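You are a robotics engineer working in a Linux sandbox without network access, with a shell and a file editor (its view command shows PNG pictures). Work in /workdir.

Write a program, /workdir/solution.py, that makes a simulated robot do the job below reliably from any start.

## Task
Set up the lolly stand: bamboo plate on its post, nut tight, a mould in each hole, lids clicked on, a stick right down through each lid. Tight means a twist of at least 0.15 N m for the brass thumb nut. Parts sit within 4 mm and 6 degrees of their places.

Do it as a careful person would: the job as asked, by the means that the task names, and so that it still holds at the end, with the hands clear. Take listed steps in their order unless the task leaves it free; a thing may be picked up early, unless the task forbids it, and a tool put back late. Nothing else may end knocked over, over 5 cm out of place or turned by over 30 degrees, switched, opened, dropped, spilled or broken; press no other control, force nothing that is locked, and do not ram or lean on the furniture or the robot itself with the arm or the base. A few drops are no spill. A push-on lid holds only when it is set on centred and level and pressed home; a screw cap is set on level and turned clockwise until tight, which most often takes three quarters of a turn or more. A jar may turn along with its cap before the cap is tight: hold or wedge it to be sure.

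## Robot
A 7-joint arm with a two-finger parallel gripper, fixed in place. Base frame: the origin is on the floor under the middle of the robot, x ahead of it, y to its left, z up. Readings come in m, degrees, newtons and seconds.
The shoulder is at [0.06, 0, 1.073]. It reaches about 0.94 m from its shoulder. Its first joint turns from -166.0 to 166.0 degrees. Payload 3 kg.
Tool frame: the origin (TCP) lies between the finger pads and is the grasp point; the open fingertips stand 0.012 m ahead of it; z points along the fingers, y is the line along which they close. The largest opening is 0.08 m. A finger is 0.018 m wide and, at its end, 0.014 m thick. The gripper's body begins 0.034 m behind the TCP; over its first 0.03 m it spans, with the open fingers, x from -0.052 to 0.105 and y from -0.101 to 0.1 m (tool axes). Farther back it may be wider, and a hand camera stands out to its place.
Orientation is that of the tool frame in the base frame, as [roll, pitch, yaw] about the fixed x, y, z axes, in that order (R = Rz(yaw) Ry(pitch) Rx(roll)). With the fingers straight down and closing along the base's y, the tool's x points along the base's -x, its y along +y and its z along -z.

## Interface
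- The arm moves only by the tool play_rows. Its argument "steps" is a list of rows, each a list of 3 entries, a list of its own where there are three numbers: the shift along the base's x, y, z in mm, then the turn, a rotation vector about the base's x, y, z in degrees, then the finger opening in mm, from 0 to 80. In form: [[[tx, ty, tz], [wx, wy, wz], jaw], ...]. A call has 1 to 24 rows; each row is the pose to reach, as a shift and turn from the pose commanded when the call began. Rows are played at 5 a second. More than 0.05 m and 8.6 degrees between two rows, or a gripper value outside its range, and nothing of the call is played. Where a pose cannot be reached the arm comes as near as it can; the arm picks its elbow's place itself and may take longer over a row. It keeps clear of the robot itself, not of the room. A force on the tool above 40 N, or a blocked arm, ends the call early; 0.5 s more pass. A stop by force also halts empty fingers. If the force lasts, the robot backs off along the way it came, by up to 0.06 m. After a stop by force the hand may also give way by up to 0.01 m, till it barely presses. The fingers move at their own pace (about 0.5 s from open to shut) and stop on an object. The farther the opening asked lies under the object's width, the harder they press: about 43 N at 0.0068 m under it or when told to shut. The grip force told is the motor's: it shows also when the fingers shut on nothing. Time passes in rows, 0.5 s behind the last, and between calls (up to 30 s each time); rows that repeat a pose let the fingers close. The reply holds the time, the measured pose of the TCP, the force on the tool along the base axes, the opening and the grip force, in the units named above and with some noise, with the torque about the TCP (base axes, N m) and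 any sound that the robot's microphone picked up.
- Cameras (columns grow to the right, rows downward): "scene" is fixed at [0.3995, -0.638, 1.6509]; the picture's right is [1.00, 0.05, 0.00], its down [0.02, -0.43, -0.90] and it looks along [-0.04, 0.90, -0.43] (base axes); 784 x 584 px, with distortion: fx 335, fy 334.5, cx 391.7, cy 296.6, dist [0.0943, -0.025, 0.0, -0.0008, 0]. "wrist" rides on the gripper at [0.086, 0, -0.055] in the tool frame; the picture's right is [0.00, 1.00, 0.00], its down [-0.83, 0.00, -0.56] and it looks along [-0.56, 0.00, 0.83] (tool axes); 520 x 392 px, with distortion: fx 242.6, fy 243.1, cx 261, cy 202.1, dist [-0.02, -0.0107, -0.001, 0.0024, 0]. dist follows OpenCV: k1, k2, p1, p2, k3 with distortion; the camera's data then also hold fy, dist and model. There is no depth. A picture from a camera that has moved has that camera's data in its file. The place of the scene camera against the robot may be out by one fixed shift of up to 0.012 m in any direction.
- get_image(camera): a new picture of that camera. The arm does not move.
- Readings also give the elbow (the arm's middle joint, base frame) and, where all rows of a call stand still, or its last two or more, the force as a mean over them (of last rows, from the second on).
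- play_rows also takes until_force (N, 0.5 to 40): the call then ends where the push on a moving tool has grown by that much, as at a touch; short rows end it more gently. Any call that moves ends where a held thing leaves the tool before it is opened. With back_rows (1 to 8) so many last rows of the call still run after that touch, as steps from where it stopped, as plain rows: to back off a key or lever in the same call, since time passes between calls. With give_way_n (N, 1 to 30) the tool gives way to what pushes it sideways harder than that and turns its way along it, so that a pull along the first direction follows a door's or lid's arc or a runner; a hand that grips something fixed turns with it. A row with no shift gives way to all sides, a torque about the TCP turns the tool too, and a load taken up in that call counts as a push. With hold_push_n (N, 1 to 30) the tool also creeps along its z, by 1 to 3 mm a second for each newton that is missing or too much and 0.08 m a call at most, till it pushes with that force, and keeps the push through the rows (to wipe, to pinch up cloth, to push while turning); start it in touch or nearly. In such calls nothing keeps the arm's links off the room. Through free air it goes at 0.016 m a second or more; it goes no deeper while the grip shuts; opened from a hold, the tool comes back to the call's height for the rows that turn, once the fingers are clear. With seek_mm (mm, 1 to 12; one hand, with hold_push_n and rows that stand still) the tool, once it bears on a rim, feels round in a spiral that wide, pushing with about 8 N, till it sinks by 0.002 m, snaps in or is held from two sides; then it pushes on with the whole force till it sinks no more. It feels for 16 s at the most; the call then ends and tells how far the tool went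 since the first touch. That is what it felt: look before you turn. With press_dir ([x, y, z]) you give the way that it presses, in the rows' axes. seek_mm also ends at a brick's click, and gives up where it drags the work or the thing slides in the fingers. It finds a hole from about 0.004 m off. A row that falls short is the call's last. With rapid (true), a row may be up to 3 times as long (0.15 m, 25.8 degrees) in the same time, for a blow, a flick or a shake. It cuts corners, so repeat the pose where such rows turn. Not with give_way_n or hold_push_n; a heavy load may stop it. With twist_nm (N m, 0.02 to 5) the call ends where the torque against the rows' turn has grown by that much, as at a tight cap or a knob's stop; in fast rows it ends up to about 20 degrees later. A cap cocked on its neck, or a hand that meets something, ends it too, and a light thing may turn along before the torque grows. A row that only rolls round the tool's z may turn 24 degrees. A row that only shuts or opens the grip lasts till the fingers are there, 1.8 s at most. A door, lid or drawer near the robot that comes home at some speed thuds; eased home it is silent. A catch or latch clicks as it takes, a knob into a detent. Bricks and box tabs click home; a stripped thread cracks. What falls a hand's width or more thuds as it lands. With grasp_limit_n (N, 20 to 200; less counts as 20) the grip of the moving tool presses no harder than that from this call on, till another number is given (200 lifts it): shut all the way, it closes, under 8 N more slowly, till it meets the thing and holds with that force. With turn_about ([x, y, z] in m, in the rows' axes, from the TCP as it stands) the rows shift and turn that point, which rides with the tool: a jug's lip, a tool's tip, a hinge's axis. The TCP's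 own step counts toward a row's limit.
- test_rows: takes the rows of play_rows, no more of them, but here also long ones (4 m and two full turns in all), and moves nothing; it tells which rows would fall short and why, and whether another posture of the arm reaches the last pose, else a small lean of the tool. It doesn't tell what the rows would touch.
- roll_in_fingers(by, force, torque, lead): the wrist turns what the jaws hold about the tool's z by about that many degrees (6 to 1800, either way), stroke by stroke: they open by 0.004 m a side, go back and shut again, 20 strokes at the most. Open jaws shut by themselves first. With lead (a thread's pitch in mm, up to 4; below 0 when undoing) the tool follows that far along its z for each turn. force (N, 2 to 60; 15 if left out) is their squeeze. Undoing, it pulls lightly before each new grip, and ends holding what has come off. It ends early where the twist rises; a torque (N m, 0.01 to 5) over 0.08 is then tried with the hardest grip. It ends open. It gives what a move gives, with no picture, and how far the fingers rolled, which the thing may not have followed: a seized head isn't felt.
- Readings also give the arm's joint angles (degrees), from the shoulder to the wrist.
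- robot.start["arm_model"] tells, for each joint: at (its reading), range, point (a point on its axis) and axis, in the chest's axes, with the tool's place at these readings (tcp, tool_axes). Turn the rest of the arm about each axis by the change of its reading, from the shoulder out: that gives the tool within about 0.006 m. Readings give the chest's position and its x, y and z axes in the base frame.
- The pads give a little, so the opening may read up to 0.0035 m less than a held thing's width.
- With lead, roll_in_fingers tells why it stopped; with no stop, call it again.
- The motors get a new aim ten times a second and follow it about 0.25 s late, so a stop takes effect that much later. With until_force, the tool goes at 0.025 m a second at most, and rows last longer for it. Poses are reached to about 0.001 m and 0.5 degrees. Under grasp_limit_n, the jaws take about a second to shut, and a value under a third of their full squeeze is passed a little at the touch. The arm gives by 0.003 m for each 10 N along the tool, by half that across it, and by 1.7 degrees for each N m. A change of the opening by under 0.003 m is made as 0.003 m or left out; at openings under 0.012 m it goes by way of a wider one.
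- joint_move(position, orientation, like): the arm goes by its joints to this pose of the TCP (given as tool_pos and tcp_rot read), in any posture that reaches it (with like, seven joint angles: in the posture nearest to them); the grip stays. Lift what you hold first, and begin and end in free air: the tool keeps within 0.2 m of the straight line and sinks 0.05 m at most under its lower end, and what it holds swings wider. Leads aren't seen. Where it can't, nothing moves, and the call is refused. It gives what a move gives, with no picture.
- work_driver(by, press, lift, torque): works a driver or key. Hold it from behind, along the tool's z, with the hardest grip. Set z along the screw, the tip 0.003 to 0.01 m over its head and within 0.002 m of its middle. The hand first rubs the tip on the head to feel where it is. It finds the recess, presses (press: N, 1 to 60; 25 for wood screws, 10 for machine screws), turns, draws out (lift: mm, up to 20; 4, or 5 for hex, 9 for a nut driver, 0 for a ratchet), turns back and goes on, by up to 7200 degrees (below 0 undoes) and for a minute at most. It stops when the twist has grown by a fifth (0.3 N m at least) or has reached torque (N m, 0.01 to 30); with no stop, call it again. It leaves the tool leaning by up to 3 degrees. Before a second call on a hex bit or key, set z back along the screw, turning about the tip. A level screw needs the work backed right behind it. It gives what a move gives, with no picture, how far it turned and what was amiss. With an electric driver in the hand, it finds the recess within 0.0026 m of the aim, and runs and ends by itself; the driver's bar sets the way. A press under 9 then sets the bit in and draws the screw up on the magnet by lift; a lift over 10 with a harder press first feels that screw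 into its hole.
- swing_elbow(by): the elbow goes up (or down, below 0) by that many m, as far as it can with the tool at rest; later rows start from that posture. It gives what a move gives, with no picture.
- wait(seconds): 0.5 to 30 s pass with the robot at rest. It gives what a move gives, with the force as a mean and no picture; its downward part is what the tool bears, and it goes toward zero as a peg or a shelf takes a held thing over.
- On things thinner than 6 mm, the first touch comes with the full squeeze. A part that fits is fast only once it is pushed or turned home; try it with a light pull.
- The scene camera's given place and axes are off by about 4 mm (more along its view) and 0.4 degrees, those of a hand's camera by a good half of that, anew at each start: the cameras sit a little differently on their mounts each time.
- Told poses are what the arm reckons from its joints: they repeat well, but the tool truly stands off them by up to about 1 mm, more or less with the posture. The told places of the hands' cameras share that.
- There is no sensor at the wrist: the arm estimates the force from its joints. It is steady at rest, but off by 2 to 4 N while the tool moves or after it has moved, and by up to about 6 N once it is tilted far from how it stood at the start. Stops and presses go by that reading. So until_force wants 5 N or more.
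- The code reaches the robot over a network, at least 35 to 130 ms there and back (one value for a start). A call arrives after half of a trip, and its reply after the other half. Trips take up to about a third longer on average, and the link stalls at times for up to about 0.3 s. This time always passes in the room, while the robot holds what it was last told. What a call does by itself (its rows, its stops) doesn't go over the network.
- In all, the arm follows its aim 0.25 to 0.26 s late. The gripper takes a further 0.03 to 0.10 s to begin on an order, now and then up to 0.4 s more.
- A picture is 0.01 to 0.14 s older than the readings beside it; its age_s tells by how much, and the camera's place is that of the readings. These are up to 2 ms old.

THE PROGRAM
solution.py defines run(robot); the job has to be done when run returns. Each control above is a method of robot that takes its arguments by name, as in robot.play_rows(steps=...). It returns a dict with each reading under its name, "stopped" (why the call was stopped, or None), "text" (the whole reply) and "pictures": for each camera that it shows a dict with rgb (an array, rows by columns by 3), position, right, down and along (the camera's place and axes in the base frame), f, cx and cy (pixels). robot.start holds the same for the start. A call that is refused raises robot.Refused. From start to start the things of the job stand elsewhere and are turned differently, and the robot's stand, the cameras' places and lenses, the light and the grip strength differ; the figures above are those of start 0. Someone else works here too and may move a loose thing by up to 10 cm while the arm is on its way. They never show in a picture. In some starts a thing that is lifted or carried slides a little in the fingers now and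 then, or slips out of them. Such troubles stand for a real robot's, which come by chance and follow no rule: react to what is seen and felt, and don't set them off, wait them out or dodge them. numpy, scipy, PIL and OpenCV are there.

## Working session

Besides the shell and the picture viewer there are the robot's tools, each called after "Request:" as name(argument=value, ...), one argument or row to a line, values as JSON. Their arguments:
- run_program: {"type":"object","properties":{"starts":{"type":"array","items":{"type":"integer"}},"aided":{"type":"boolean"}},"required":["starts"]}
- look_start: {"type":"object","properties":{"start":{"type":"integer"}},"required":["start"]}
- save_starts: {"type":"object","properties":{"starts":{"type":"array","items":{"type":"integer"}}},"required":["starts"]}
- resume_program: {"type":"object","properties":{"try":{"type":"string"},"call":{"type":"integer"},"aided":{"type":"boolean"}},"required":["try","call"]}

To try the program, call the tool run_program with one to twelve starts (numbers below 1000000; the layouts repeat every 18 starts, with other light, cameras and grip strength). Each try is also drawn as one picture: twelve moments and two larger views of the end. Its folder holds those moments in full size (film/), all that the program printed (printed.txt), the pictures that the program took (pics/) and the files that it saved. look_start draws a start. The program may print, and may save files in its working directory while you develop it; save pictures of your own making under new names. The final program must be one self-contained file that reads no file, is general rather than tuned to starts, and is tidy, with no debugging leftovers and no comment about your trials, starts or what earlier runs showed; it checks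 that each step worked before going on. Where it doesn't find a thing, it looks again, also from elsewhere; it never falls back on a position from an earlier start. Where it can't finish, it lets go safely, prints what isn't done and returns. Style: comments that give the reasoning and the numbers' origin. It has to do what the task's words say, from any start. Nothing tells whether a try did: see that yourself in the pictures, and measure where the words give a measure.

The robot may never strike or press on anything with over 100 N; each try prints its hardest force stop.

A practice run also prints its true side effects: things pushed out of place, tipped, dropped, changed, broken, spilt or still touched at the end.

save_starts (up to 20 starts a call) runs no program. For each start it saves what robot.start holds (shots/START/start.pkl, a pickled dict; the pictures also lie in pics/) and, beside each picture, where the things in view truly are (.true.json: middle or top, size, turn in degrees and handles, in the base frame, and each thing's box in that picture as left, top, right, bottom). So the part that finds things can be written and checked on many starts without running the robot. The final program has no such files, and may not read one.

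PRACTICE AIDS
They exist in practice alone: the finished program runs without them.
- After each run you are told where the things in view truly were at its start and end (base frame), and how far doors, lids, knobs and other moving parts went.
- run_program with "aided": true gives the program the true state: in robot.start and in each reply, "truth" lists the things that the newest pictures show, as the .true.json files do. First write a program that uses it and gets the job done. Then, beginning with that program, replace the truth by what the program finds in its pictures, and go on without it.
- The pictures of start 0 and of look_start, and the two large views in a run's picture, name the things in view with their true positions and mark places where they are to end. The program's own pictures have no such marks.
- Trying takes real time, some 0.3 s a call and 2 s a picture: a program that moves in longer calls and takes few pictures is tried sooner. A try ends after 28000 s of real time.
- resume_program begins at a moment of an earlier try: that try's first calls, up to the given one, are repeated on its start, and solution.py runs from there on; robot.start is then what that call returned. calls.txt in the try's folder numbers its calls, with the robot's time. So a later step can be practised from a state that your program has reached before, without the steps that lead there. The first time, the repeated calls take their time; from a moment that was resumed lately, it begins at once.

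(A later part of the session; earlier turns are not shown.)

```bash
cd /workdir && ls && wc -l src/*.py && cat rep.sh lg.sh lq.sh rw.sh && cat build.py
```

```text
build.py
cal0.npy
dev.py
ds.py
ed.py
lg.sh
lq.sh
ls_starts.py
m.py
meas.py
meas2.py
mech.py
mont.py
o0.txt
o1.txt
pics
rep.sh
runs
rw.sh
shots
show.py
slides.py
solution.py
src
src_013
start0
starts.txt
t1.py
t10.py
t11.py
t12.py
t13.py
t14.py
t15.py
t16.py
t17.py
t18.py
t19.py
t2.py
t20.py
t21.py
t22.py
t23.py
t24.py
t25.py
t26.py
t27.py
t28.py
t29.py
t3.py
t30.py
t4.py
t5.py
t6.py
t7.py
t8.py
t9.py
v
   149 src/a_base.py
   217 src/b_arm.py
    99 src/c_view.py
   124 src/d_things.py
   165 src/e_fit.py
   269 src/f_find.py
   111 src/g_bench.py
   147 src/g_plan.py
   236 src/h_hand.py
   402 src/h_job.py
    28 src/x_drop.py
    14 src/x_env.py
    72 src/x_log.py
    13 src/x_nut.py
    23 src/x_probe.py
    15 src/x_reach.py
    18 src/x_survey.py
   130 src/x_truthjob.py
  2232 total
#!/bin/bash
# rep.sh PREFIX : short account of each try
for d in $(ls -d runs/$1_start* | sort -V); do
  echo "== ${d#runs/} $(tail -1 $d/out.txt | cut -c1-80) t=$(grep -o 't=[0-9]*' $d/out.txt | tail -1 | cut -c3-) stops=$(grep -c 'torque grew' $d/rows.txt) proof=$(grep -c 'proves_tight>roll' $d/rows.txt) seek=$(grep -c seek_mm $d/rows.txt) jm=$(grep -c ' join ' $d/rows.txt)"
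  grep -E "^   !|RESEAT|PRESS|SLID|Error|Giving|line [0-9]+" $d/out.txt | sed 's/  */ /g' | cut -c1-${2:-130} | head -${3:-12}
done
#!/bin/bash
# lg.sh RUN FROMPIC TOPIC
awk -v a=$2 -v b=$3 '{split($1,x,"/"); if(x[2]!="")p=x[2]+0; if(p>=a&&p<=b&&$1!="Setback")print}' runs/${1/_/_start}/out.txt | sed 's/  */ /g; s/\[ /[/g; s/ \]/]/g; s/ gla 0\...//g; s/; the commanded pose is now the measured one//; s/is not where it should be/NOT THERE/' | grep -vE "${4:-^$}" | cut -c1-400
#!/bin/bash
# lq.sh RUN FROM TO : only what concerns recoveries
./lg.sh $1 ${2:-0} ${3:-999} "sighted|follow_load ERR|measured (stand|plate)|calib|ended early|push|NOT THERE \(last fit [a-z]+ 0\.[012]|lean [0-3]\.[0-9] ERR .* tilt [0-3]$|lower [a-z]+ -?[0-3]\.|choose [a-z]+ \[.*direct|close_on dz -?0\.[0-9] open ([2345][0-9]|[12])\.|could not be" | sed -E '/survey/s/ (rac|lid|sti|mou|nut|pla) 0\.[0-9]+//g; s/ yaw [-0-9.]+//; s/ t=[0-9]+ cpu=[0-9]+//; s/^[0-9]+\///; s/ \(last fit.* ([0-9.]+)\)/ \1/; s/secure DONE True/OK/; s/ can be seen and gripped//' | uniq | cut -c1-120
#!/bin/bash
# rw.sh RUN FROMCALL TOCALL
awk -v a=$2 -v b=$3 '$1>=a&&$1<=b' runs/${1/_/_start}/rows.txt | sed -E 's/  */ /g; s/, /,/g; s/_asm>//; s/>_pl//; s/_ins>//; s/ play / /; s/the force on the tool changed by as much.*; /FELT /; s/ \[\]$//; s/ \{\}//' | cut -c1-${4:-260}
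import glob,sys
files=sorted(glob.glob('/workdir/src/[a-h]_*.py'))+['/workdir/src/x_%s.py'%n for n in sys.argv[1:]]
open('/workdir/solution.py','w').write('\n\n\n'.join(open(f).read().strip('\n') for f in files)+'\n')
compile(open('/workdir/solution.py').read(),'solution.py','exec')
```

```bash
cd /workdir && cat src/h_job.py
```

```text
# ---------------------------------------------------------------------------- the job
class Job(Handler):
    """The steps of the assembly, each with its check."""

    ATTEMPTS = 10
    RECEIVER = {"plate": "stand", "nut": "plate", "mould": "plate", "lid": "mould", "stick": "lid"}
    TWIST = 0.27            # N m: the task's 0.15 and the usual error of the arm's estimate
    PROOF_TURN = 60         # more than one ridge of the knurl and the give of the thread
    LID_PUSH = 25           # push fits take up to 24 N
    GAP = 0.006             # a part is lined up this far over what takes it

    def __init__(self, robot):
        super().__init__(robot)
        self.surveys = 0
        self.begun = set()      # the steps for which a part has been fetched
        self.clicked = set()    # the places whose lid was heard to click

    # ------------------------------------------------------------------------ getting to know
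    def calibrate(self, plate):
        """Fits the camera's mounting to pictures of the plate from all round. True if it fits."""
        out, sure = bearing(plate.pose.p - self.arm.shoulder), 0.8
        view = self.look_from(Pose(plate.pose.p + 0.3 * UP, hand_axes(out)))
        plate = fit(plate, [view], ON_WORKTOP, search=14)
        if plate.support < sure:
            return False
        views = [self.look_from(Pose(plate.pose.p + 0.16 * UP, hand_axes(out + swing)))
                 for swing in (180, 90, 0, -70)]
        for _ in range(2):
            plate = fit(plate, views, ON_WORKTOP, eye=self.eye)
        if plate.support < sure:
            self.eye.mount = upright()
            return False
        # The plate lies at the front of the work area.
        self.bench.centre = plate.pose.p + 0.12 * turn([0, 0, out])[:, 0]
        return True

    def find_work(self):
        """Looks round from high up for the plate, first steeply and then farther afield."""
        spot = np.r_[self.arm.aim.p[:2], WORKTOP + 0.35]
        out = bearing(spot - self.arm.shoulder)
        self.arm.jaw = 0.08
        for tilt, swing in product((0, -25, 10), (0, 55, -55, 110, -100)):
            view = self.look_from(Pose(spot, hand_axes(out + swing, tilt)))
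            for plate in surest(find(STANDING["plate"], [view], spot, 0.7)):
                if plate.support > 0.85 and self.calibrate(plate):
                    return
        raise Setback("the plate is not to be seen")

    def survey(self):
        """Looks over the work area along two arcs, each time from other places."""
        self.notice_loss()
        self.rise(0.27)
        if not self.held:
            self.arm.jaw = 0.08
        shoulder, centre = self.arm.shoulder, self.bench.centre
        out, reach = bearing(centre - shoulder), apart(centre, shoulder)
        skew = (0, 25, -25)[self.surveys % 3]
        self.surveys += 1
        stations = [(reach - 0.12, a) for a in (-26, 0, 26)]
        stations += [(min(reach + 0.09, 0.71), a) for a in (30, 15, 0, -15, -30)]
        views = [self.look_from(upright(*shoulder[:2], WORKTOP + 0.27, out + angle)
                                @ Pose(np.array([radius, 0, 0]), hand_axes(skew, 12)))
                 for radius, angle in stations]
        self.bench.update(views, self.held)

    # ------------------------------------------------------------------------ one part
    def targets(self, kind, x):
        """The (cost, pose) pairs in which a part may be let go at its seat."""
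        if kind == "stick":     # it slides down by itself from where a slanting hand must stop
            slot = self.bench.fitted["lid", x]
            return [(short / 0.015, self.bench.seated(kind, x, yaw).pose.raised(short))
                    for short in np.linspace(0, 0.06, 5) for yaw in (slot, slot + 180)]
        # With the slots across the plate, the hand will have room between the sticks.
        return [(abs(wrap(yaw - 90, 180)) / 3 if kind == "lid" else 0.0,
                 self.bench.seated(kind, x, yaw).pose)
                for yaw in range(0, 360, 180 if kind == "plate" else 10)]

    def plan(self, thing, x):
        """The cost, the grasp, and whether the part can go to the seat without a stop.

        Otherwise it is first put down in a better way or, failing that, drawn into the open.
        """
        arm, kind, blocks = self.arm, thing.kind, self.bench.blocks(but=thing)
        if not (thing.fallen and kind in ROUND):
            seats = self.targets(kind, x)
            cost, grasp = best_grasp(arm, thing, lambda *_: seats, DEPTH[kind] + 0.008, blocks,
                                     self.failed)
            if grasp:
                return cost, grasp, True
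        cost, grasp = best_grasp(arm, thing, self.free_poses, 0.03, blocks, self.failed)
        if grasp is None and (thing.fallen or kind in ("nut", "lid")):
            cost, grasp = best_drag(arm, thing, blocks, self.failed)
        return cost + 30, grasp, False

    def choose(self, kind, x):
        """The loose part of this kind to go for next, with its plan."""
        things = self.bench.all_loose(kind)
        things += [thing.reversed for thing in things if kind == "stick" and thing.fallen]
        plans = []
        for thing in things:
            cost, grasp, direct = self.plan(thing, x)
            # Fallen parts come first, since they may be in the way, then the nearest, so that
            # none is carried over another. Doubtful finds and earlier failures come last.
            failures = sum(apart(hand.p, thing.middle) < 0.02 + thing.fallen * thing.shape.height / 2
                           for hand in self.failed)
            cost += (-80 * thing.astray + 30 * apart(thing.middle, self.bench.stand.p)
                     + 400 * max(0, 0.5 + 0.2 * thing.astray - thing.support) + 40 * failures)
            plans += [(cost, thing, grasp, direct)] if grasp else []
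        if not plans:
            raise Setback(f"no loose {kind} can be seen and gripped")
        return min(plans, key=lambda plan: plan[0])[1:]

    def fetch(self, kind, x):
        """Ends with a part in the hand that can be brought to this seat."""
        for _ in range(8):
            thing, grasp, direct = self.choose(kind, x)
            if grasp.drag is not None:
                self.drag(thing, grasp)
            elif self.pick(thing, grasp):
                if direct:
                    return
                self.put_down()
        raise Setback(f"the {kind} does not come to lie handily")

    def align(self, receiver, x, views):
        """Measures what takes a part, and lets the stand's known pose follow it."""
        bench = self.bench
        expected = bench.seated(receiver, x if SHAPES[receiver].count > 1 else 0.0)
        seen = self.measured(expected, views, ON_WORKTOP).pose
        bench.stand = bench.stand.shifted(seen.p - expected.pose.p)
        if receiver in ("stand", "plate"):
            bench.stand = Pose(bench.stand.p, seen.R)
        elif receiver == "lid":
            bench.fitted["lid", x] = seen.yaw - bench.stand.yaw

    def easiest_target(self, x):
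        """The pose in which the held part is best brought to its seat."""
        kind = self.held.kind
        target = best_target(self.arm, self.grasp, self.targets(kind, x), DEPTH[kind] + self.GAP,
                             self.bench.blocks(), self.arm.aim)[1]
        if target is None:
            self.put_down()
            raise Setback("the seat cannot be reached with this grip")
        return target

    def entry(self, target):
        """The hand's pose with the held part over its target, just outside of what takes it."""
        level = WORKTOP + SEAT[self.held.kind] + DEPTH[self.held.kind] + self.GAP
        return target.at_height(level) @ self.grasp.hand

    def enter(self, target):
        """Lines the held part up and lowers it. Returns how far over the target it bears."""
        arm = self.arm
        for _ in range(3):
            over = self.entry(target)
            arm.move(over.raised(max(0.001, arm.aim.p[2] - over.p[2])))
            if arm.feel(over, force=8, step=0.005) and arm.pose.p[2] > over.p[2] + 0.005:
                arm.move(arm.aim.raised(0.02))
                self.put_down()
                raise Setback("something is in the way over the seat")
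            if not self.follow_load(self.look()):
                break
        return self.lower(target)

    def tap_in(self, target):
        """Finds the slot with a stick by tapping, since rubbing would swivel it in the fingers."""
        for offset in ([0, 0], [0, 0], [0, 0.003], [0, -0.003], [0.003, 0], [-0.003, 0],
                       [0, 0.006], [0, -0.006]):
            self.enter(target @ upright(*offset))
            depth = self.entry(target).p[2] - self.GAP - self.arm.pose.p[2]
            if depth > 0.02:        # well past the lid's boss
                return
            self.arm.move(self.arm.aim.raised(self.GAP + max(0, depth)))
            if abs(depth) < 0.005:      # a touch on the boss tells how far the stick stands out
                self.held = replace(self.held, pose=self.held.pose @ upright(z=depth))
        raise Setback("the stick does not find the slot")

    def bring(self, kind, x):
        """Carries the held part to its seat, and measures both from close by."""
        views = self.two_looks(self.entry(self.easiest_target(x)), 0.035)
        self.follow_load(views[-1])
        self.align(self.RECEIVER[kind], x, views)

    def insert(self, kind, x):
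        """Sets the held part on its seat and lets go of it."""
        arm, target = self.arm, self.easiest_target(x)
        if kind == "stick":
            self.tap_in(target)
        elif self.enter(target) > 0.004 + THREAD * (kind == "nut"):     # it has met a rim
            arm.play([arm.aim] * 3, hold_push_n=8, seek_mm=4, press_dir=[0, 0, -1])
            arm.aim = arm.pose
        with suppress(Setback):     # from here on the part may be fast, so it has to be let go
            if kind == "nut":
                self.start_thread(target)
            elif kind == "lid":
                self.push_lid(x, self.LID_PUSH)
        self.release()
        if target.p[2] > WORKTOP + SEAT[kind] + 0.001:
            self.press(Thing(kind, target), x)

    def push_lid(self, x, force):
        """Pushes straight down, eases off and listens. The arm gives 3 mm for each 10 N."""
        arm, rest = self.arm, self.arm.aim
        arm.feel(rest.raised(-0.0006 * force), force, step=0.002)
        arm.play(arm.between(arm.aim, rest, 0.01))
        if "snap" in arm.sounds:
            self.clicked.add(x)

    def start_thread(self, target):
        """Gives the nut a first eighth of a turn about the stud, however it is held."""
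        pivot, hand = target.p, self.arm.aim
        poses = [moved(hand, np.r_[0, 0, 0, -angle * UP], pivot) for angle in range(7, 50, 7)]
        blocks = self.bench.blocks()
        self.arm.play(list(takewhile(
            lambda pose: strain(self.arm, pose, self.width + JAW_PLAY, 0.03, blocks) < np.inf,
            poses)))

    def free_arc(self, nut, jaw):
        """The heading at which the hand's longest free turn about the nut begins, and its span."""
        middle = bearing(nut.middle - self.arm.shoulder) - np.mean(self.arm.roll_range)
        headings = middle + np.arange(150, -151, -10)
        blocks = [b for b in self.bench.blocks(but=nut) if b.top > WORKTOP + STUD_TOP + 0.002]
        runs, _ = ndimage.label([
            clearance(Pose(nut.pose(0.014 * UP), hand_axes(heading))(hand_points(jaw)), blocks) > 0.004
            for heading in headings])
        if not runs.any():
            raise Setback("there is no room to turn the nut")
        free = headings[runs == np.bincount(runs[runs > 0]).argmax()]
        return free[0], max(free[0] - free[-1], 10)

    def proves_tight(self):
        """Turns the gripped nut on in small steps. True once it can take no more.

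        The arm's torque reading scatters by as much as the 0.15 N m that is asked for. A nut
        whose knurl pries the hardest grip open, or that drags the stand round, has taken more.
        """
        arm, least = self.arm, self.arm.opening
        plate = self.bench.seated("plate")
        for _ in range(self.PROOF_TURN // 6):
            seen = fit(plate, [self.look()], freedom([0.002, 0.002, 0], [0, 0, 10]), search=14)
            if seen.support < FOUND or abs(wrap(seen.pose.yaw - plate.pose.yaw)) > 2:
                return True
            arm.roll(6)
            least = min(least, arm.opening)
            if arm.opening > least + 0.00035:       # half the height of the knurl
                return True
        return False

    def tighten(self, seen):
        """Runs the nut down stroke by stroke, slowly towards the end, till it is tight."""
        arm, nut = self.arm, self.bench.seated("nut")
        arm.jaw = jaw = GRIP_WIDTH["nut"] + JAW_PLAY
        heading, span = self.free_arc(nut, jaw)
        # At home the fingertips, 12 mm ahead of the grip, stay 2 mm over the plate.
        home = Pose(np.r_[seen.middle[:2], nut.pose.p[2] + 0.014], hand_axes(heading))
        left, stopped = np.clip(seen.pose.p[2] - nut.pose.p[2], 0, THREAD), False
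        self.travel(home.raised(0.03))
        for _ in range(14 + int(THREAD / PITCH * 360 / span)):      # some stops are false alarms
            arm.move(home.raised(left), step=0.01)
            arm.set_jaw(0)
            if not self.holds(GRIP_WIDTH["nut"]):
                arm.set_jaw(jaw)
                raise Setback("the fingers missed the nut")
            nearly = left < 1.5 * PITCH
            if not (stopped and nearly):
                stopped = arm.roll(span, 11 if nearly else arm.ROW_ROLL, twist_nm=self.TWIST)
            elif self.proves_tight():
                arm.set_jaw(jaw)
                return
            else:
                stopped = False
            arm.set_jaw(jaw)
            angle = heading - arm.split(arm.aim)[0]
            arm.roll(-angle)
            left = max(0, left - PITCH * angle / 360)
        raise Setback("the nut does not get tight")

    def above(self, part, gap):
        """The handiest pose with the fingertips this far over a seated part.

        Looking across the plate, the camera sees the part against the plain worktop.
        """
        top, blocks = part.pose(UP * (part.shape.height + 0.012 + gap)), self.bench.blocks(but=part)
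        now = self.arm.split(self.arm.aim)[0]
        poses = [(tilt / 10 + abs(wrap(heading - now)) / 180
                  + abs(wrap(heading - self.bench.stand.yaw - 90, 180)) / 20,
                  Pose(top, hand_axes(heading, tilt)))
                 for tilt in (0, 15, 30) for heading in self.bench.stand.yaw + np.arange(0, 360, 30)]
        return min(poses, key=lambda pair: pair[0] + strain(
            self.arm, pair[1], self.arm.jaw, 0.02, blocks))[1]

    def inspect(self, kind, x):
        """The part on its seat as seen from two sides, and whether it is home."""
        def home():     # the task allows 4 mm and 6 degrees; a quarter is left for the measuring
            miss = np.linalg.norm(seen.middle - self.bench.seated(kind, x).middle)
            return miss < 0.003 and seen.pose.lean < 4.5

        part = Thing(kind, self.targets(kind, x)[0][1])
        self.arm.jaw = 0.08
        views = self.two_looks(self.above(part, 0.025), 0.01)
        # Less of its outline stands out here; an empty seat shows no more than a quarter.
        seen = self.measured(part, views, freedom([0.002, 0.002, 0.004], [2, 2, 4]), enough=0.4)
        self.bench.forget(seen)
        if kind in ("plate", "nut") or not home():
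            with suppress(Setback):     # pushing or twisting may have shifted the whole stand
                self.align("lid" if kind == "stick" else "plate", x, views)
        return seen, home()

    def press(self, part, x):
        """Presses a part home with the fingertips: shut on a lid or stick, else astride."""
        self.arm.jaw = 0.0 if part.kind in ("lid", "stick") else 0.02
        hand, proud = self.above(part, 0), part.pose.p[2] - WORKTOP - SEAT[part.kind]
        self.travel(hand.raised(0.015))
        if self.arm.feel(hand.raised(-proud - 0.007)) and part.kind == "lid":
            self.push_lid(x, self.LID_PUSH + 5)
        self.arm.move(hand.raised(0.015))

    def reseat(self, part, x):
        """Lifts a part that sits askew a little, and sets it on again."""
        seats = self.targets(part.kind, x)
        grasp = best_grasp(self.arm, part, lambda *_: seats, DEPTH[part.kind] + self.GAP,
                           self.bench.blocks(but=part), self.failed)[1]
        if grasp and self.pick(part, grasp):
            self.insert(part.kind, x)

    def secure(self, kind, x):
        """Makes sure that the part on this seat is home and fast."""
        seen, home = self.inspect(kind, x)
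        if kind == "nut":
            if seen.fallen:
                self.reseat(seen, x)
                seen, home = self.inspect(kind, x)
            self.tighten(seen)
            seen, home = self.inspect(kind, x)
        else:
            covered = kind == "lid" and ("stick", x) in self.bench.fitted
            if not covered and not (home and (kind != "lid" or x in self.clicked)):
                self.press(seen, x)
                seen, home = self.inspect(kind, x)
            if not home:
                self.reseat(seen, x)
                seen, home = self.inspect(kind, x)
        if not home:
            raise Setback(f"the {kind} does not go home")
        self.bench.fitted[kind, x] = (seen.pose.yaw - self.bench.stand.yaw) * (kind != "plate")

    def sits(self, kind, x):
        """Whether a part is on this seat already: one that slipped may have fallen into place."""
        with suppress(Setback):
            return (kind, x) in self.begun and bool(self.inspect(kind, x))
        return False

    def mount(self, kind, x):
        self.arm.sounds = ""
        if self.held and self.held.kind != kind:
            self.put_down()
        if self.held or not self.sits(kind, x):
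            if not self.held:
                self.fetch(kind, x)
            self.begun.add((kind, x))
            self.bring(kind, x)
            self.insert(kind, x)
        self.secure(kind, x)

    # ------------------------------------------------------------------------ the whole
    def assemble(self):
        """Each round begins with a survey; the last one is the check that all still holds."""
        self.find_work()
        rounds = Counter()
        while rounds[len(self.bench.missing)] < self.ATTEMPTS:
            rounds[len(self.bench.missing)] += 1
            try:
                self.survey()
                if not self.bench.missing:
                    return
                for kind, x in self.bench.missing:
                    self.mount(kind, x)
            except (Setback, self.robot.Refused) as setback:
                print(f"Setback: {setback}")
        raise Setback("the same step has failed too often")

    def withdraw(self):
        """Sets down what is still in the hand and takes the hand clear."""
        self.notice_loss()
        if self.held:
            with suppress(Setback, self.robot.Refused):
                self.put_down()
        if self.held and not self.notice_loss():        # else on whatever is right below
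            self.arm.feel(self.arm.aim.at_height(WORKTOP), step=0.005)
            self.release()
        self.rise(0.25)


def run(robot):
    job = Job(robot)
    for stage in (job.assemble, job.withdraw):
        try:
            stage()
        except (Setback, robot.Refused) as setback:
            print(f"Giving up: {setback}")
    missing = ", ".join(kind for kind, _ in job.bench.missing)
    print(f"Not done: {missing}" if missing else "The lolly stand is set up.")
```

```bash
cd /workdir && cat src/a_base.py src/b_arm.py src/x_log.py
```

```text
"""Sets up the lolly stand: plate, nut, four moulds, four lids, four sticks.

All measuring is done with the wrist camera, whose mounting is first calibrated on the
plate. Every part goes through the same cycle: look, plan a grasp that also suits the
placing, look again from close by, grip, measure the part in the hand, measure its place,
lower it by feel, and check the result. A cycle that fails begins again with a fresh look.

Lengths are in metres and angles in degrees unless a name says otherwise.
"""
from collections import Counter
from contextlib import suppress
from dataclasses import dataclass, replace
from functools import cached_property, lru_cache
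from itertools import product, takewhile

import cv2
import numpy as np
from scipy import ndimage
from scipy.spatial import cKDTree
from scipy.spatial.transform import Rotation

# ---------------------------------------------------------------------------- the kit
# Measured sizes of the parts. A part's frame has its origin in the middle of its foot,
# z up its axis and x along its length (plate, stand), slot (lid) or width (stick).
WORKTOP = 0.900                          # standard height of a kitchen worktop
BASE = (0.244, 0.072, 0.010)             # the stand's dark foot
POST_WIDTH, SHOULDER, STUD_TOP = 0.022, 0.046, 0.067
PLATE = (0.240, 0.054, 0.008)
HOLES, HOLE_RADIUS = (-0.093, -0.042, 0.042, 0.093), 0.0182
NUT_RADIUS, NUT_HEIGHT = 0.0135, 0.015
PITCH, THREAD = 0.001, 0.006             # M6, and the length over which the nut runs on it
MOULD_RADIUS, MOULD_HEIGHT, MOULD_FLOOR = 0.0175, 0.078, 0.004
LID_RADIUS, LID_HEIGHT, LID_OVERLAP = 0.021, 0.022, 0.008
STICK = (0.010, 0.003, 0.125)
RACK, RACK_FLOOR, RACK_SLOTS = (0.139, 0.027, 0.027), 0.004, (-0.054, -0.018, 0.018, 0.054)
GLASS_RADIUS, GLASS_HEIGHT = 0.036, 0.109                # a tumbler, to be kept clear of

# Height of each part's foot over the stand's foot, once it is home.
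SEAT = {"plate": SHOULDER, "nut": SHOULDER + PLATE[2], "mould": BASE[2],
        "lid": BASE[2] + MOULD_HEIGHT - LID_OVERLAP, "stick": BASE[2] + MOULD_FLOOR}
GRIP_WIDTH = {"plate": PLATE[1], "nut": 2 * NUT_RADIUS, "mould": 2 * MOULD_RADIUS,
              "lid": 2 * LID_RADIUS, "stick": STICK[1]}
ROUND = ("nut", "mould", "lid")
STEPS = [("plate", 0.0), ("nut", 0.0), *product(("mould", "lid", "stick"), HOLES)]
UP = np.array([0.0, 0.0, 1.0])


class Setback(Exception):
    """A step did not work; it may be tried again after a fresh look."""


# ---------------------------------------------------------------------------- geometry
def turn(vector):
    """Rotation matrix of a rotation vector in degrees."""
    return cv2.Rodrigues(np.radians(np.asarray(vector, float)))[0]


def turn_vector(matrix):
    return Rotation.from_matrix(matrix).as_rotvec(degrees=True)


def turn_between(a, b):
    """The least rotation that takes the unit vector a to b."""
    axis = np.cross(a, b)
    return turn(unit(axis) * np.degrees(np.arctan2(np.linalg.norm(axis), np.dot(a, b))))


def unit(v):
    return v / np.maximum(np.linalg.norm(v, axis=-1, keepdims=True), 1e-12)


def wrap(angle, period=360.0):
    return (angle + period / 2) % period - period / 2


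def bearing(v):
    return np.degrees(np.arctan2(v[1], v[0]))


def apart(a, b):
    """Distance of two points as seen from above."""
    return np.hypot(a[0] - b[0], a[1] - b[1])


@dataclass(eq=False)
class Pose:
    p: np.ndarray
    R: np.ndarray

    def __matmul__(self, other):
        return Pose(self.p + self.R @ other.p, self.R @ other.R)

    def __call__(self, points):
        return np.asarray(points) @ self.R.T + self.p

    def inverse(self):
        return Pose(-self.R.T @ self.p, self.R.T)

    def shifted(self, by):
        return Pose(self.p + by, self.R)

    def raised(self, by):
        return self.shifted(by * UP)

    def at_height(self, z):
        return self.raised(z - self.p[2])

    def is_near(self, other, distance, angle):
        return (np.linalg.norm(self.p - other.p) < distance
                and np.trace(self.R @ other.R.T) > 1 + 2 * np.cos(np.radians(angle)))

    @property
    def yaw(self):
        return bearing(self.R[:, 0])

    @property
    def lean(self):
        return np.degrees(np.arccos(np.clip(self.R[2, 2], -1, 1)))


def upright(x=0.0, y=0.0, z=0.0, yaw=0.0):
    return Pose(np.array([x, y, z], float), turn([0, 0, yaw]))


def turned(vector):
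    return Pose(np.zeros(3), turn(vector))


def hand_axes(heading, tilt=0.0):
    """Fingers down, the camera facing along heading; a positive tilt raises the camera."""
    return turn([0, 0, heading]) @ turn([0, 180 + tilt, 0])


def circle(radius, z, count=36):
    a = np.arange(count) * 2 * np.pi / count
    return np.c_[radius * np.cos(a), radius * np.sin(a), np.full(count, z)]


def box(x, y, z, step=np.inf):
    """Points on a box with these ranges, at most step apart (its corners by default)."""
    axes = [np.linspace(lo, hi, 2 + int(abs(hi - lo) / step)) for lo, hi in (x, y, z)]
    points = np.stack(np.meshgrid(*axes), -1).reshape(-1, 3)
    return points[((points == points.min(0)) | (points == points.max(0))).any(1)]


def slab(size):
    return box((-size[0] / 2, size[0] / 2), (-size[1] / 2, size[1] / 2), (0, size[2]))


# ---------------------------------------------------------------------------- the arm
class Arm:
    """Absolute moves on top of play_rows, whose rows count from the commanded pose."""

    ROW_SHIFT, ROW_TURN, ROW_ROLL = 0.045, 8.0, 22.0        # a little inside the row limits
    MAX_ROWS = 22               # so a call turns by under 180 degrees, where vectors wrap
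    REACH_MARGIN = 0.008        # at full stretch the elbow may lock the wrong way
    FOLDED = 0.19               # the elbow's stop keeps the wrist nearly this far from the shoulder

    def __init__(self, robot):
        self.robot = robot
        self.reading = robot.start
        self.aim = self.pose
        self.jaw = min(0.08, self.opening)
        self.sounds = ""
        self.barred = []        # slanting poses that the wrist has failed to reach
        model = robot.start["arm_model"]
        points, tcp = np.array(model["point"]), np.array(model["tcp"])
        self.shoulder = points[1] + robot.start["chest position"]
        self.stretch = sum(np.linalg.norm(points[3] - points[i]) for i in (1, 5))
        self.hand_length = np.dot(tcp - points[5], model["axis"][6])
        self.wrist_offset = np.linalg.norm(np.cross(tcp - points[5], model["axis"][6]))
        self.roll_range = model["range"][6]

    @property
    def pose(self):
        axes = Rotation.from_euler("xyz", self.reading["tcp_rot"], degrees=True).as_matrix()
        return Pose(np.array(self.reading["tool_pos"]), axes)

    @property
    def opening(self):
        return self.reading["opening"]

    def note(self, reading, aim):
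        """Takes in the reply to a move towards aim. Returns why it stopped early, or None."""
        self.reading = reading
        self.aim = self.pose if reading["stopped"] else aim
        self.sounds += "".join(s for s in reading["text"].splitlines() if s.startswith("heard"))
        return reading["stopped"]

    def wrist(self, pose):
        """The wrist's centre: it lies beside the tool's axis, on the shoulder's side."""
        z = pose.R[:, 2]
        behind = pose.p - self.hand_length * z
        out = behind - self.shoulder
        return behind - self.wrist_offset * unit(out - z * np.dot(out, z))

    def spare_reach(self, pose):
        return self.stretch - np.linalg.norm(self.wrist(pose) - self.shoulder)

    def split(self, pose):
        """A pose's heading, wound the way the last joint allows, and its lean as a vector.

        With the fingers down that joint reads the bearing of the tool less its heading.
        """
        lean = turn_between(-UP, pose.R[:, 2])
        heading = bearing(-(lean.T @ pose.R)[:, 0])
        middle = bearing(pose.p - self.shoulder) - np.mean(self.roll_range)
        return middle + wrap(heading - middle), turn([0, 0, -heading]) @ turn_vector(lean)

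    def spare_roll(self, pose):
        """How far the last joint would stand from its nearer limit."""
        inward = pose.R.T @ (self.wrist(pose) - pose.p)
        low, high = self.roll_range
        return (high - low) / 2 - abs(wrap(-bearing(inward) - (low + high) / 2))

    def reaches(self, pose):
        return (self.REACH_MARGIN < self.spare_reach(pose) < self.stretch - self.FOLDED
                and self.spare_roll(pose) > 12
                and not any(pose.is_near(other, 0.12, 25) for other in self.barred))

    def drawn_in(self, pose):
        """The pose, moved level towards the shoulder till the arm can stretch to it."""
        while self.spare_reach(pose) < self.REACH_MARGIN / 2:
            pose = pose.shifted(0.001 * unit((self.shoulder - pose.p) * [1, 1, 0]))
        return pose

    def between(self, start, end, step):
        """Rows on the straight line from start to end, turning the way the wrist can."""
        (h0, lean0), (h1, lean1) = self.split(start), self.split(end)
        angle = np.hypot(h1 - h0, np.linalg.norm(lean1 - lean0))
        count = 1 + int(max(np.linalg.norm(end.p - start.p) / step, angle / self.ROW_TURN))
        while True:
            poses = [Pose(start.p + t * (end.p - start.p),
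                          turn([0, 0, h0 + t * (h1 - h0)]) @ turn(lean0 + t * (lean1 - lean0))
                          @ hand_axes(0)) for t in np.linspace(0, 1, count + 1)]
            if all(np.linalg.norm(turn_vector(b.R @ a.R.T)) <= self.ROW_TURN
                   for a, b in zip(poses, poses[1:])):
                return poses[1:]
            count += 1

    def rows(self, poses):
        return [[(1000 * (q.p - self.aim.p)).tolist(), turn_vector(q.R @ self.aim.R.T).tolist(),
                 1000 * self.jaw] for q in poses]

    def play(self, poses, **options):
        """Plays poses as rows. Returns why the arm stopped early, or None."""
        for first in range(0, len(poses), self.MAX_ROWS):
            part = poses[first:first + self.MAX_ROWS]
            stopped = self.note(self.robot.play_rows(steps=self.rows(part), **options), part[-1])
            if stopped:
                return stopped
            if "out of reach" in self.reading["text"]:
                self.aim = self.pose
                self.barred += [pose for pose in poses[-1:] if pose.lean < 155]
                raise Setback("the arm fell short of its aim")
        return None

    def move(self, *stations, step=ROW_SHIFT):
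        """Moves through free air and makes sure that the tool arrived."""
        for _ in range(3):
            poses = []
            for start, end in zip((self.aim,) + stations, stations):
                poses += self.between(start, end, step) + [end]     # a repeat keeps corners sharp
            stopped = self.play([self.drawn_in(pose) for pose in poses])
            if stopped:
                raise Setback(f"a move ended early ({stopped})")
            miss = self.pose.p - self.aim.p
            if np.linalg.norm(miss) < 0.0015:
                self.aim = self.aim.shifted(0.3 * miss)     # keeps small errors from adding up
                return
            self.aim, stations = self.pose, stations[-1:]
        raise Setback("the arm does not settle on its aim")

    def roll(self, angle, step=ROW_ROLL, **options):
        """Turns the tool clockwise about its own axis. Returns why it stopped early, or None."""
        count = int(np.ceil(abs(angle) / step))
        for first in range(0, count, self.MAX_ROWS):
            turns = np.outer(1 + np.arange(min(count - first, self.MAX_ROWS)),
                             self.aim.R[:, 2] * angle / count)
            rows = [[[0, 0, 0], vector.tolist(), 1000 * self.jaw] for vector in turns]
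            stopped = self.note(self.robot.play_rows(steps=rows, **options),
                                Pose(self.aim.p, turn(turns[-1]) @ self.aim.R))
            if stopped:
                return stopped
        return None

    def untwist(self):
        """With the upper arm upright, joints one and three can wind up against each other."""
        angles, pose = list(self.reading["joint angles"]), self.pose
        if abs(angles[2]) > 50:
            angles[0], angles[2], angles[4] = bearing(pose.p - self.shoulder), 0, 0
            angles[6] = angles[0] - self.split(pose)[0]
            with suppress(self.robot.Refused):
                self.note(self.robot.joint_move(
                    position=self.reading["tool_pos"], orientation=self.reading["tcp_rot"],
                    like=[float(angle) for angle in angles]), pose)

    def feel(self, end, force=6.0, step=0.003):
        """Moves straight to end, or till the push has grown by force. True at a touch."""
        start = self.aim
        stopped = self.play(self.between(start, end, step), until_force=force)
        if stopped:
            # After a touch the commanded pose lies on the line, as far as the tool got.
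            way = unit(end.p - start.p)
            self.aim = Pose(start.p + way * np.dot(self.pose.p - start.p, way), end.R)
        return bool(stopped)

    def set_jaw(self, opening):
        self.jaw = float(np.clip(opening, 0, 0.08))
        self.play([self.aim] * 3)       # the fingers may begin up to 0.5 s late


# ---------------------------------------------------------------------------- clearance
@dataclass(eq=False)
class Block:
    """An upright obstacle: a rectangle of these half sizes, grown by radius, up to top."""
    pose: Pose
    top: float
    radius: float = 0.0
    half: tuple = (0.0, 0.0)

    @property
    def corners(self):
        x, y = np.add(self.half, self.radius)
        return self.pose(box((-x, x), (-y, y), (0, self.top - self.pose.p[2])))

    def distance(self, points):
        flat = np.abs((points - self.pose.p) @ self.pose.R[:, :2]) - self.half
        side = np.linalg.norm(np.maximum(flat, 0), axis=1) - self.radius
        over = points[:, 2] - self.top
        return np.where((side > 0) & (over > 0), np.hypot(side, over), np.maximum(side, over))


def finger(opening, side, step=np.inf):
    """A finger in the tool frame: 14 mm thick at its end, twice that at its root."""
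    points = box((-0.0095, 0.0095), (0, 0.014), (-0.034, 0.012), step)
    points[:, 1] = side * (opening / 2 + points[:, 1] * (1 + (0.012 - points[:, 2]) / 0.046))
    return points


@lru_cache(maxsize=None)
def hand_points(opening):
    """The hand's surface in the tool frame, after its data sheet and its look."""
    return np.vstack([
        finger(opening, 1, 0.006), finger(opening, -1, 0.006),
        box((-0.023, 0.023), (-0.102, 0.102), (-0.060, -0.034), 0.010),     # body, lower part
        box((-0.033, 0.033), (-0.104, 0.104), (-0.130, -0.060), 0.016),     # body, upper part
        box((0.033, 0.096), (-0.020, 0.020), (-0.095, -0.049), 0.012),      # camera and strut
        box((0.096, 0.112), (-0.020, 0.020), (-0.095, -0.065), 0.012),      # camera's back
        box((-0.055, -0.033), (-0.030, 0.030), (-0.100, -0.048), 0.012),    # box at the back
        box((-0.050, 0.050), (-0.080, 0.080), (-0.260, -0.130), 0.030)])    # last link


WRIST_POINTS = 0.07 * unit(box((-1, 1), (-1, 1), (-1, 1), 0.6))     # a ball round its centre


def clearance(points, blocks):
    """Least distance of the points from the blocks; what is over 0.03 m is all the same."""
    least = 0.03
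    for block in blocks:
        low = points[points[:, 2] < block.top + max(least, 0)]
        if len(low):
            least = min(least, block.distance(low).min())
    return least


# ---------------------------------------------------------------------------- practice log
import json as _json, sys as _sys, traceback as _tb, pickle as _pickle, time as _time
np.set_printoptions(suppress=True, precision=1, linewidth=200)
_NAMES={'lolly stand':'stand','bamboo plate':'plate','brass thumb nut':'nut','lolly mould':'mould','slotted lid':'lid','lolly stick':'stick','drinking glass':'glass'}
class Logged:
    def __init__(s, robot):
        s.r = robot; s.start = robot.start; s.Refused = robot.Refused; s.last = robot.start; s.log = []; s.n = 0; s.truth = []
        s.calls = open('rows.txt', 'w', buffering=1)
    def __getattr__(s, name):
        def call(**k):
            r = getattr(s.r, name)(**k); s.n += 1
            st = _tb.extract_stack()
            where = '>'.join(f.name for f in st[:-1] if f.filename == st[-1].filename and f.name not in ('run', '<listcomp>', 'look', 'play', '<module>', 'assemble', 'mount', 'wrapped', 'look_from'))
            if name == 'get_image':
                s.log.append(dict(tag=where, n=s.n, truth=r.get('truth', []), tool_pos=s.last['tool_pos'], tcp_rot=s.last['tcp_rot'], opening=s.last['opening']))
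                _json.dump(s.log, open('log.json', 'w'))
                print(s.n, 'PIC', len(s.log) - 1, where, file=s.calls)
            elif 'tool_pos' in r:
                s.last = r
                print(s.n, name[:4], where, {a: b for a, b in k.items() if a != 'steps'}, len(k.get('steps', [])), r['time_s'], r['tool_pos'], r['tcp_rot'], r['ft_force'], r['moment'][2], r['opening'], r['joint angles'],
                      (r['stopped'] or '')[:75], [l for l in r['text'].splitlines() if l.startswith('heard')], file=s.calls)
            else:
                print(s.n, name, where, r['text'][:300], file=s.calls)
            return r
        return call
def _err(job, t, back=2):
    T = [x for e in job.robot.log[-back:] for x in e['truth'] if _NAMES.get(x['name']) == t.kind]
    if not T: return ''
    x = min(T[::-1], key=lambda x: np.linalg.norm(t.middle - x['centre']))
    return 'ERR %s yaw %.1f tilt %d' % (1000 * (t.middle - x['centre']), wrap(t.pose.yaw - x['yaw'], 180) if t.kind in ('stand', 'plate', 'lid', 'stick') else 0, x['tilt'])
def _spy(cls, name, say):
    inner = getattr(cls, name)
    def wrapped(self, *a, **k):
        r = inner(self, *a, **k)
        print('%d/%d' % (self.robot.n, len(self.robot.log) - 1), name, say(self, r, *a))
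        return r
    setattr(cls, name, wrapped)
_fit = fit; _last = []
def fit(*a, **k):
    r = _fit(*a, **k); _last[:] = [r]; return r
def _plain(t): return t and (t.kind, t.pose.p, t.pose.R, t.support)
def _dump(s):
    b = s.bench
    _pickle.dump(dict(mount=(s.eye.mount.p, s.eye.mount.R), centre=b.centre, stand=b.stand and (b.stand.p, b.stand.R), fitted=dict(b.fitted), loose=[_plain(t) for t in b.loose], vacated=list(b.vacated), held=_plain(s.held), n=s.robot.n, pic=len(s.robot.log) - 1), open('states.pkl', 'ab'))
    return ''
_look = Handler.look
def look(s):
    v = _look(s); _dump(s); return v
Handler.look = look
_spy(Job, 'calibrate', lambda s, r, p: '%s %.2f %s %s' % (r, _last[0].support, 1000 * s.eye.mount.p, _err(s, _last[0])))
_spy(Job, 'survey', lambda s, r, *a: ' '.join('%s%s %.2f' % (t.kind[:3], ('F%.0f@%.0f' % (t.pose.lean, 1000 * t.elevation)) * bool(t.astray), t.support) for t in s.bench.loose))
_spy(Job, 'choose', lambda s, r, kind, *a: '%s%s %s head %.0f lean %s at %s %s' % (kind, ' F%.0f' % r[0].pose.lean * bool(r[0].astray), np.int32(1000 * r[0].middle), s.arm.split(r[0].pose @ r[1].hand)[0], np.int32(s.arm.split(r[0].pose @ r[1].hand)[1].round()), np.int32(1000 * r[1].hand.p[2]), 'direct' if r[2] else 'MOVE' if r[1].drag is None else 'DRAG %s' % np.int32(1000 * r[1].drag)))
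_spy(Handler, 'measured', lambda s, r, t, *a: '%s %.2f moved %s %.1f lean %.1f %s' % (t.kind, r.support, 1000 * (r.middle - t.middle), wrap(r.pose.yaw - t.pose.yaw), r.pose.lean, _err(s, r)))
_spy(Handler, 'sighted', lambda s, r, v: '%.2f %s open %.1f' % (_last[0].support, r and 1000 * (r.p - s.held.pose.p), 1000 * s.arm.opening))
_spy(Handler, 'follow_load', lambda s, r, v: '%s %s' % ('SLID' * bool(r), _err(s, Thing(s.held.kind, v.hand @ s.held.pose), 1)))
_spy(Handler, 'lower', lambda s, r, *a: '%s %.1f %s' % (s.held.kind, 1000 * r, s.arm.reading['ft_force']))
_spy(Job, 'reseat', lambda s, r, *a: 'RESEAT')
_spy(Job, 'push_lid', lambda s, r, *a: s.arm.sounds)
_spy(Job, 'press', lambda s, r, *a: 'PRESS')
_spy(Job, 'secure', lambda s, r, *a: 'DONE True %s t=%.0f cpu=%.0f' % (a, s.arm.reading['time_s'], _time.process_time()))
_spy(Handler, 'put_down', lambda s, r: 'PUT lean %.0f hand %s' % (s.bench.loose[-1].pose.lean, s.arm.split(s.arm.aim)[1]))
_spy(Handler, 'close_on', lambda s, r, t, h, w: 'dz %.1f open %.1f' % (1000 * (s.arm.pose.p - h.p)[2], 1000 * s.arm.opening))
_init = Setback.__init__
def _noted(self, *a):
    _init(self, *a); print('   !', a[0], _last and '(last fit %s %.2f)' % (_last[0].kind, _last[0].support))
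Setback.__init__ = _noted
_run = run
def run(robot):
    out = _sys.stdout; _sys.stdout = open('out.txt', 'w', buffering=1)
    try: _run(Logged(robot))
    except Exception: print(_tb.format_exc())
    _sys.stdout = out; print(open('out.txt').read()[-60:])
```

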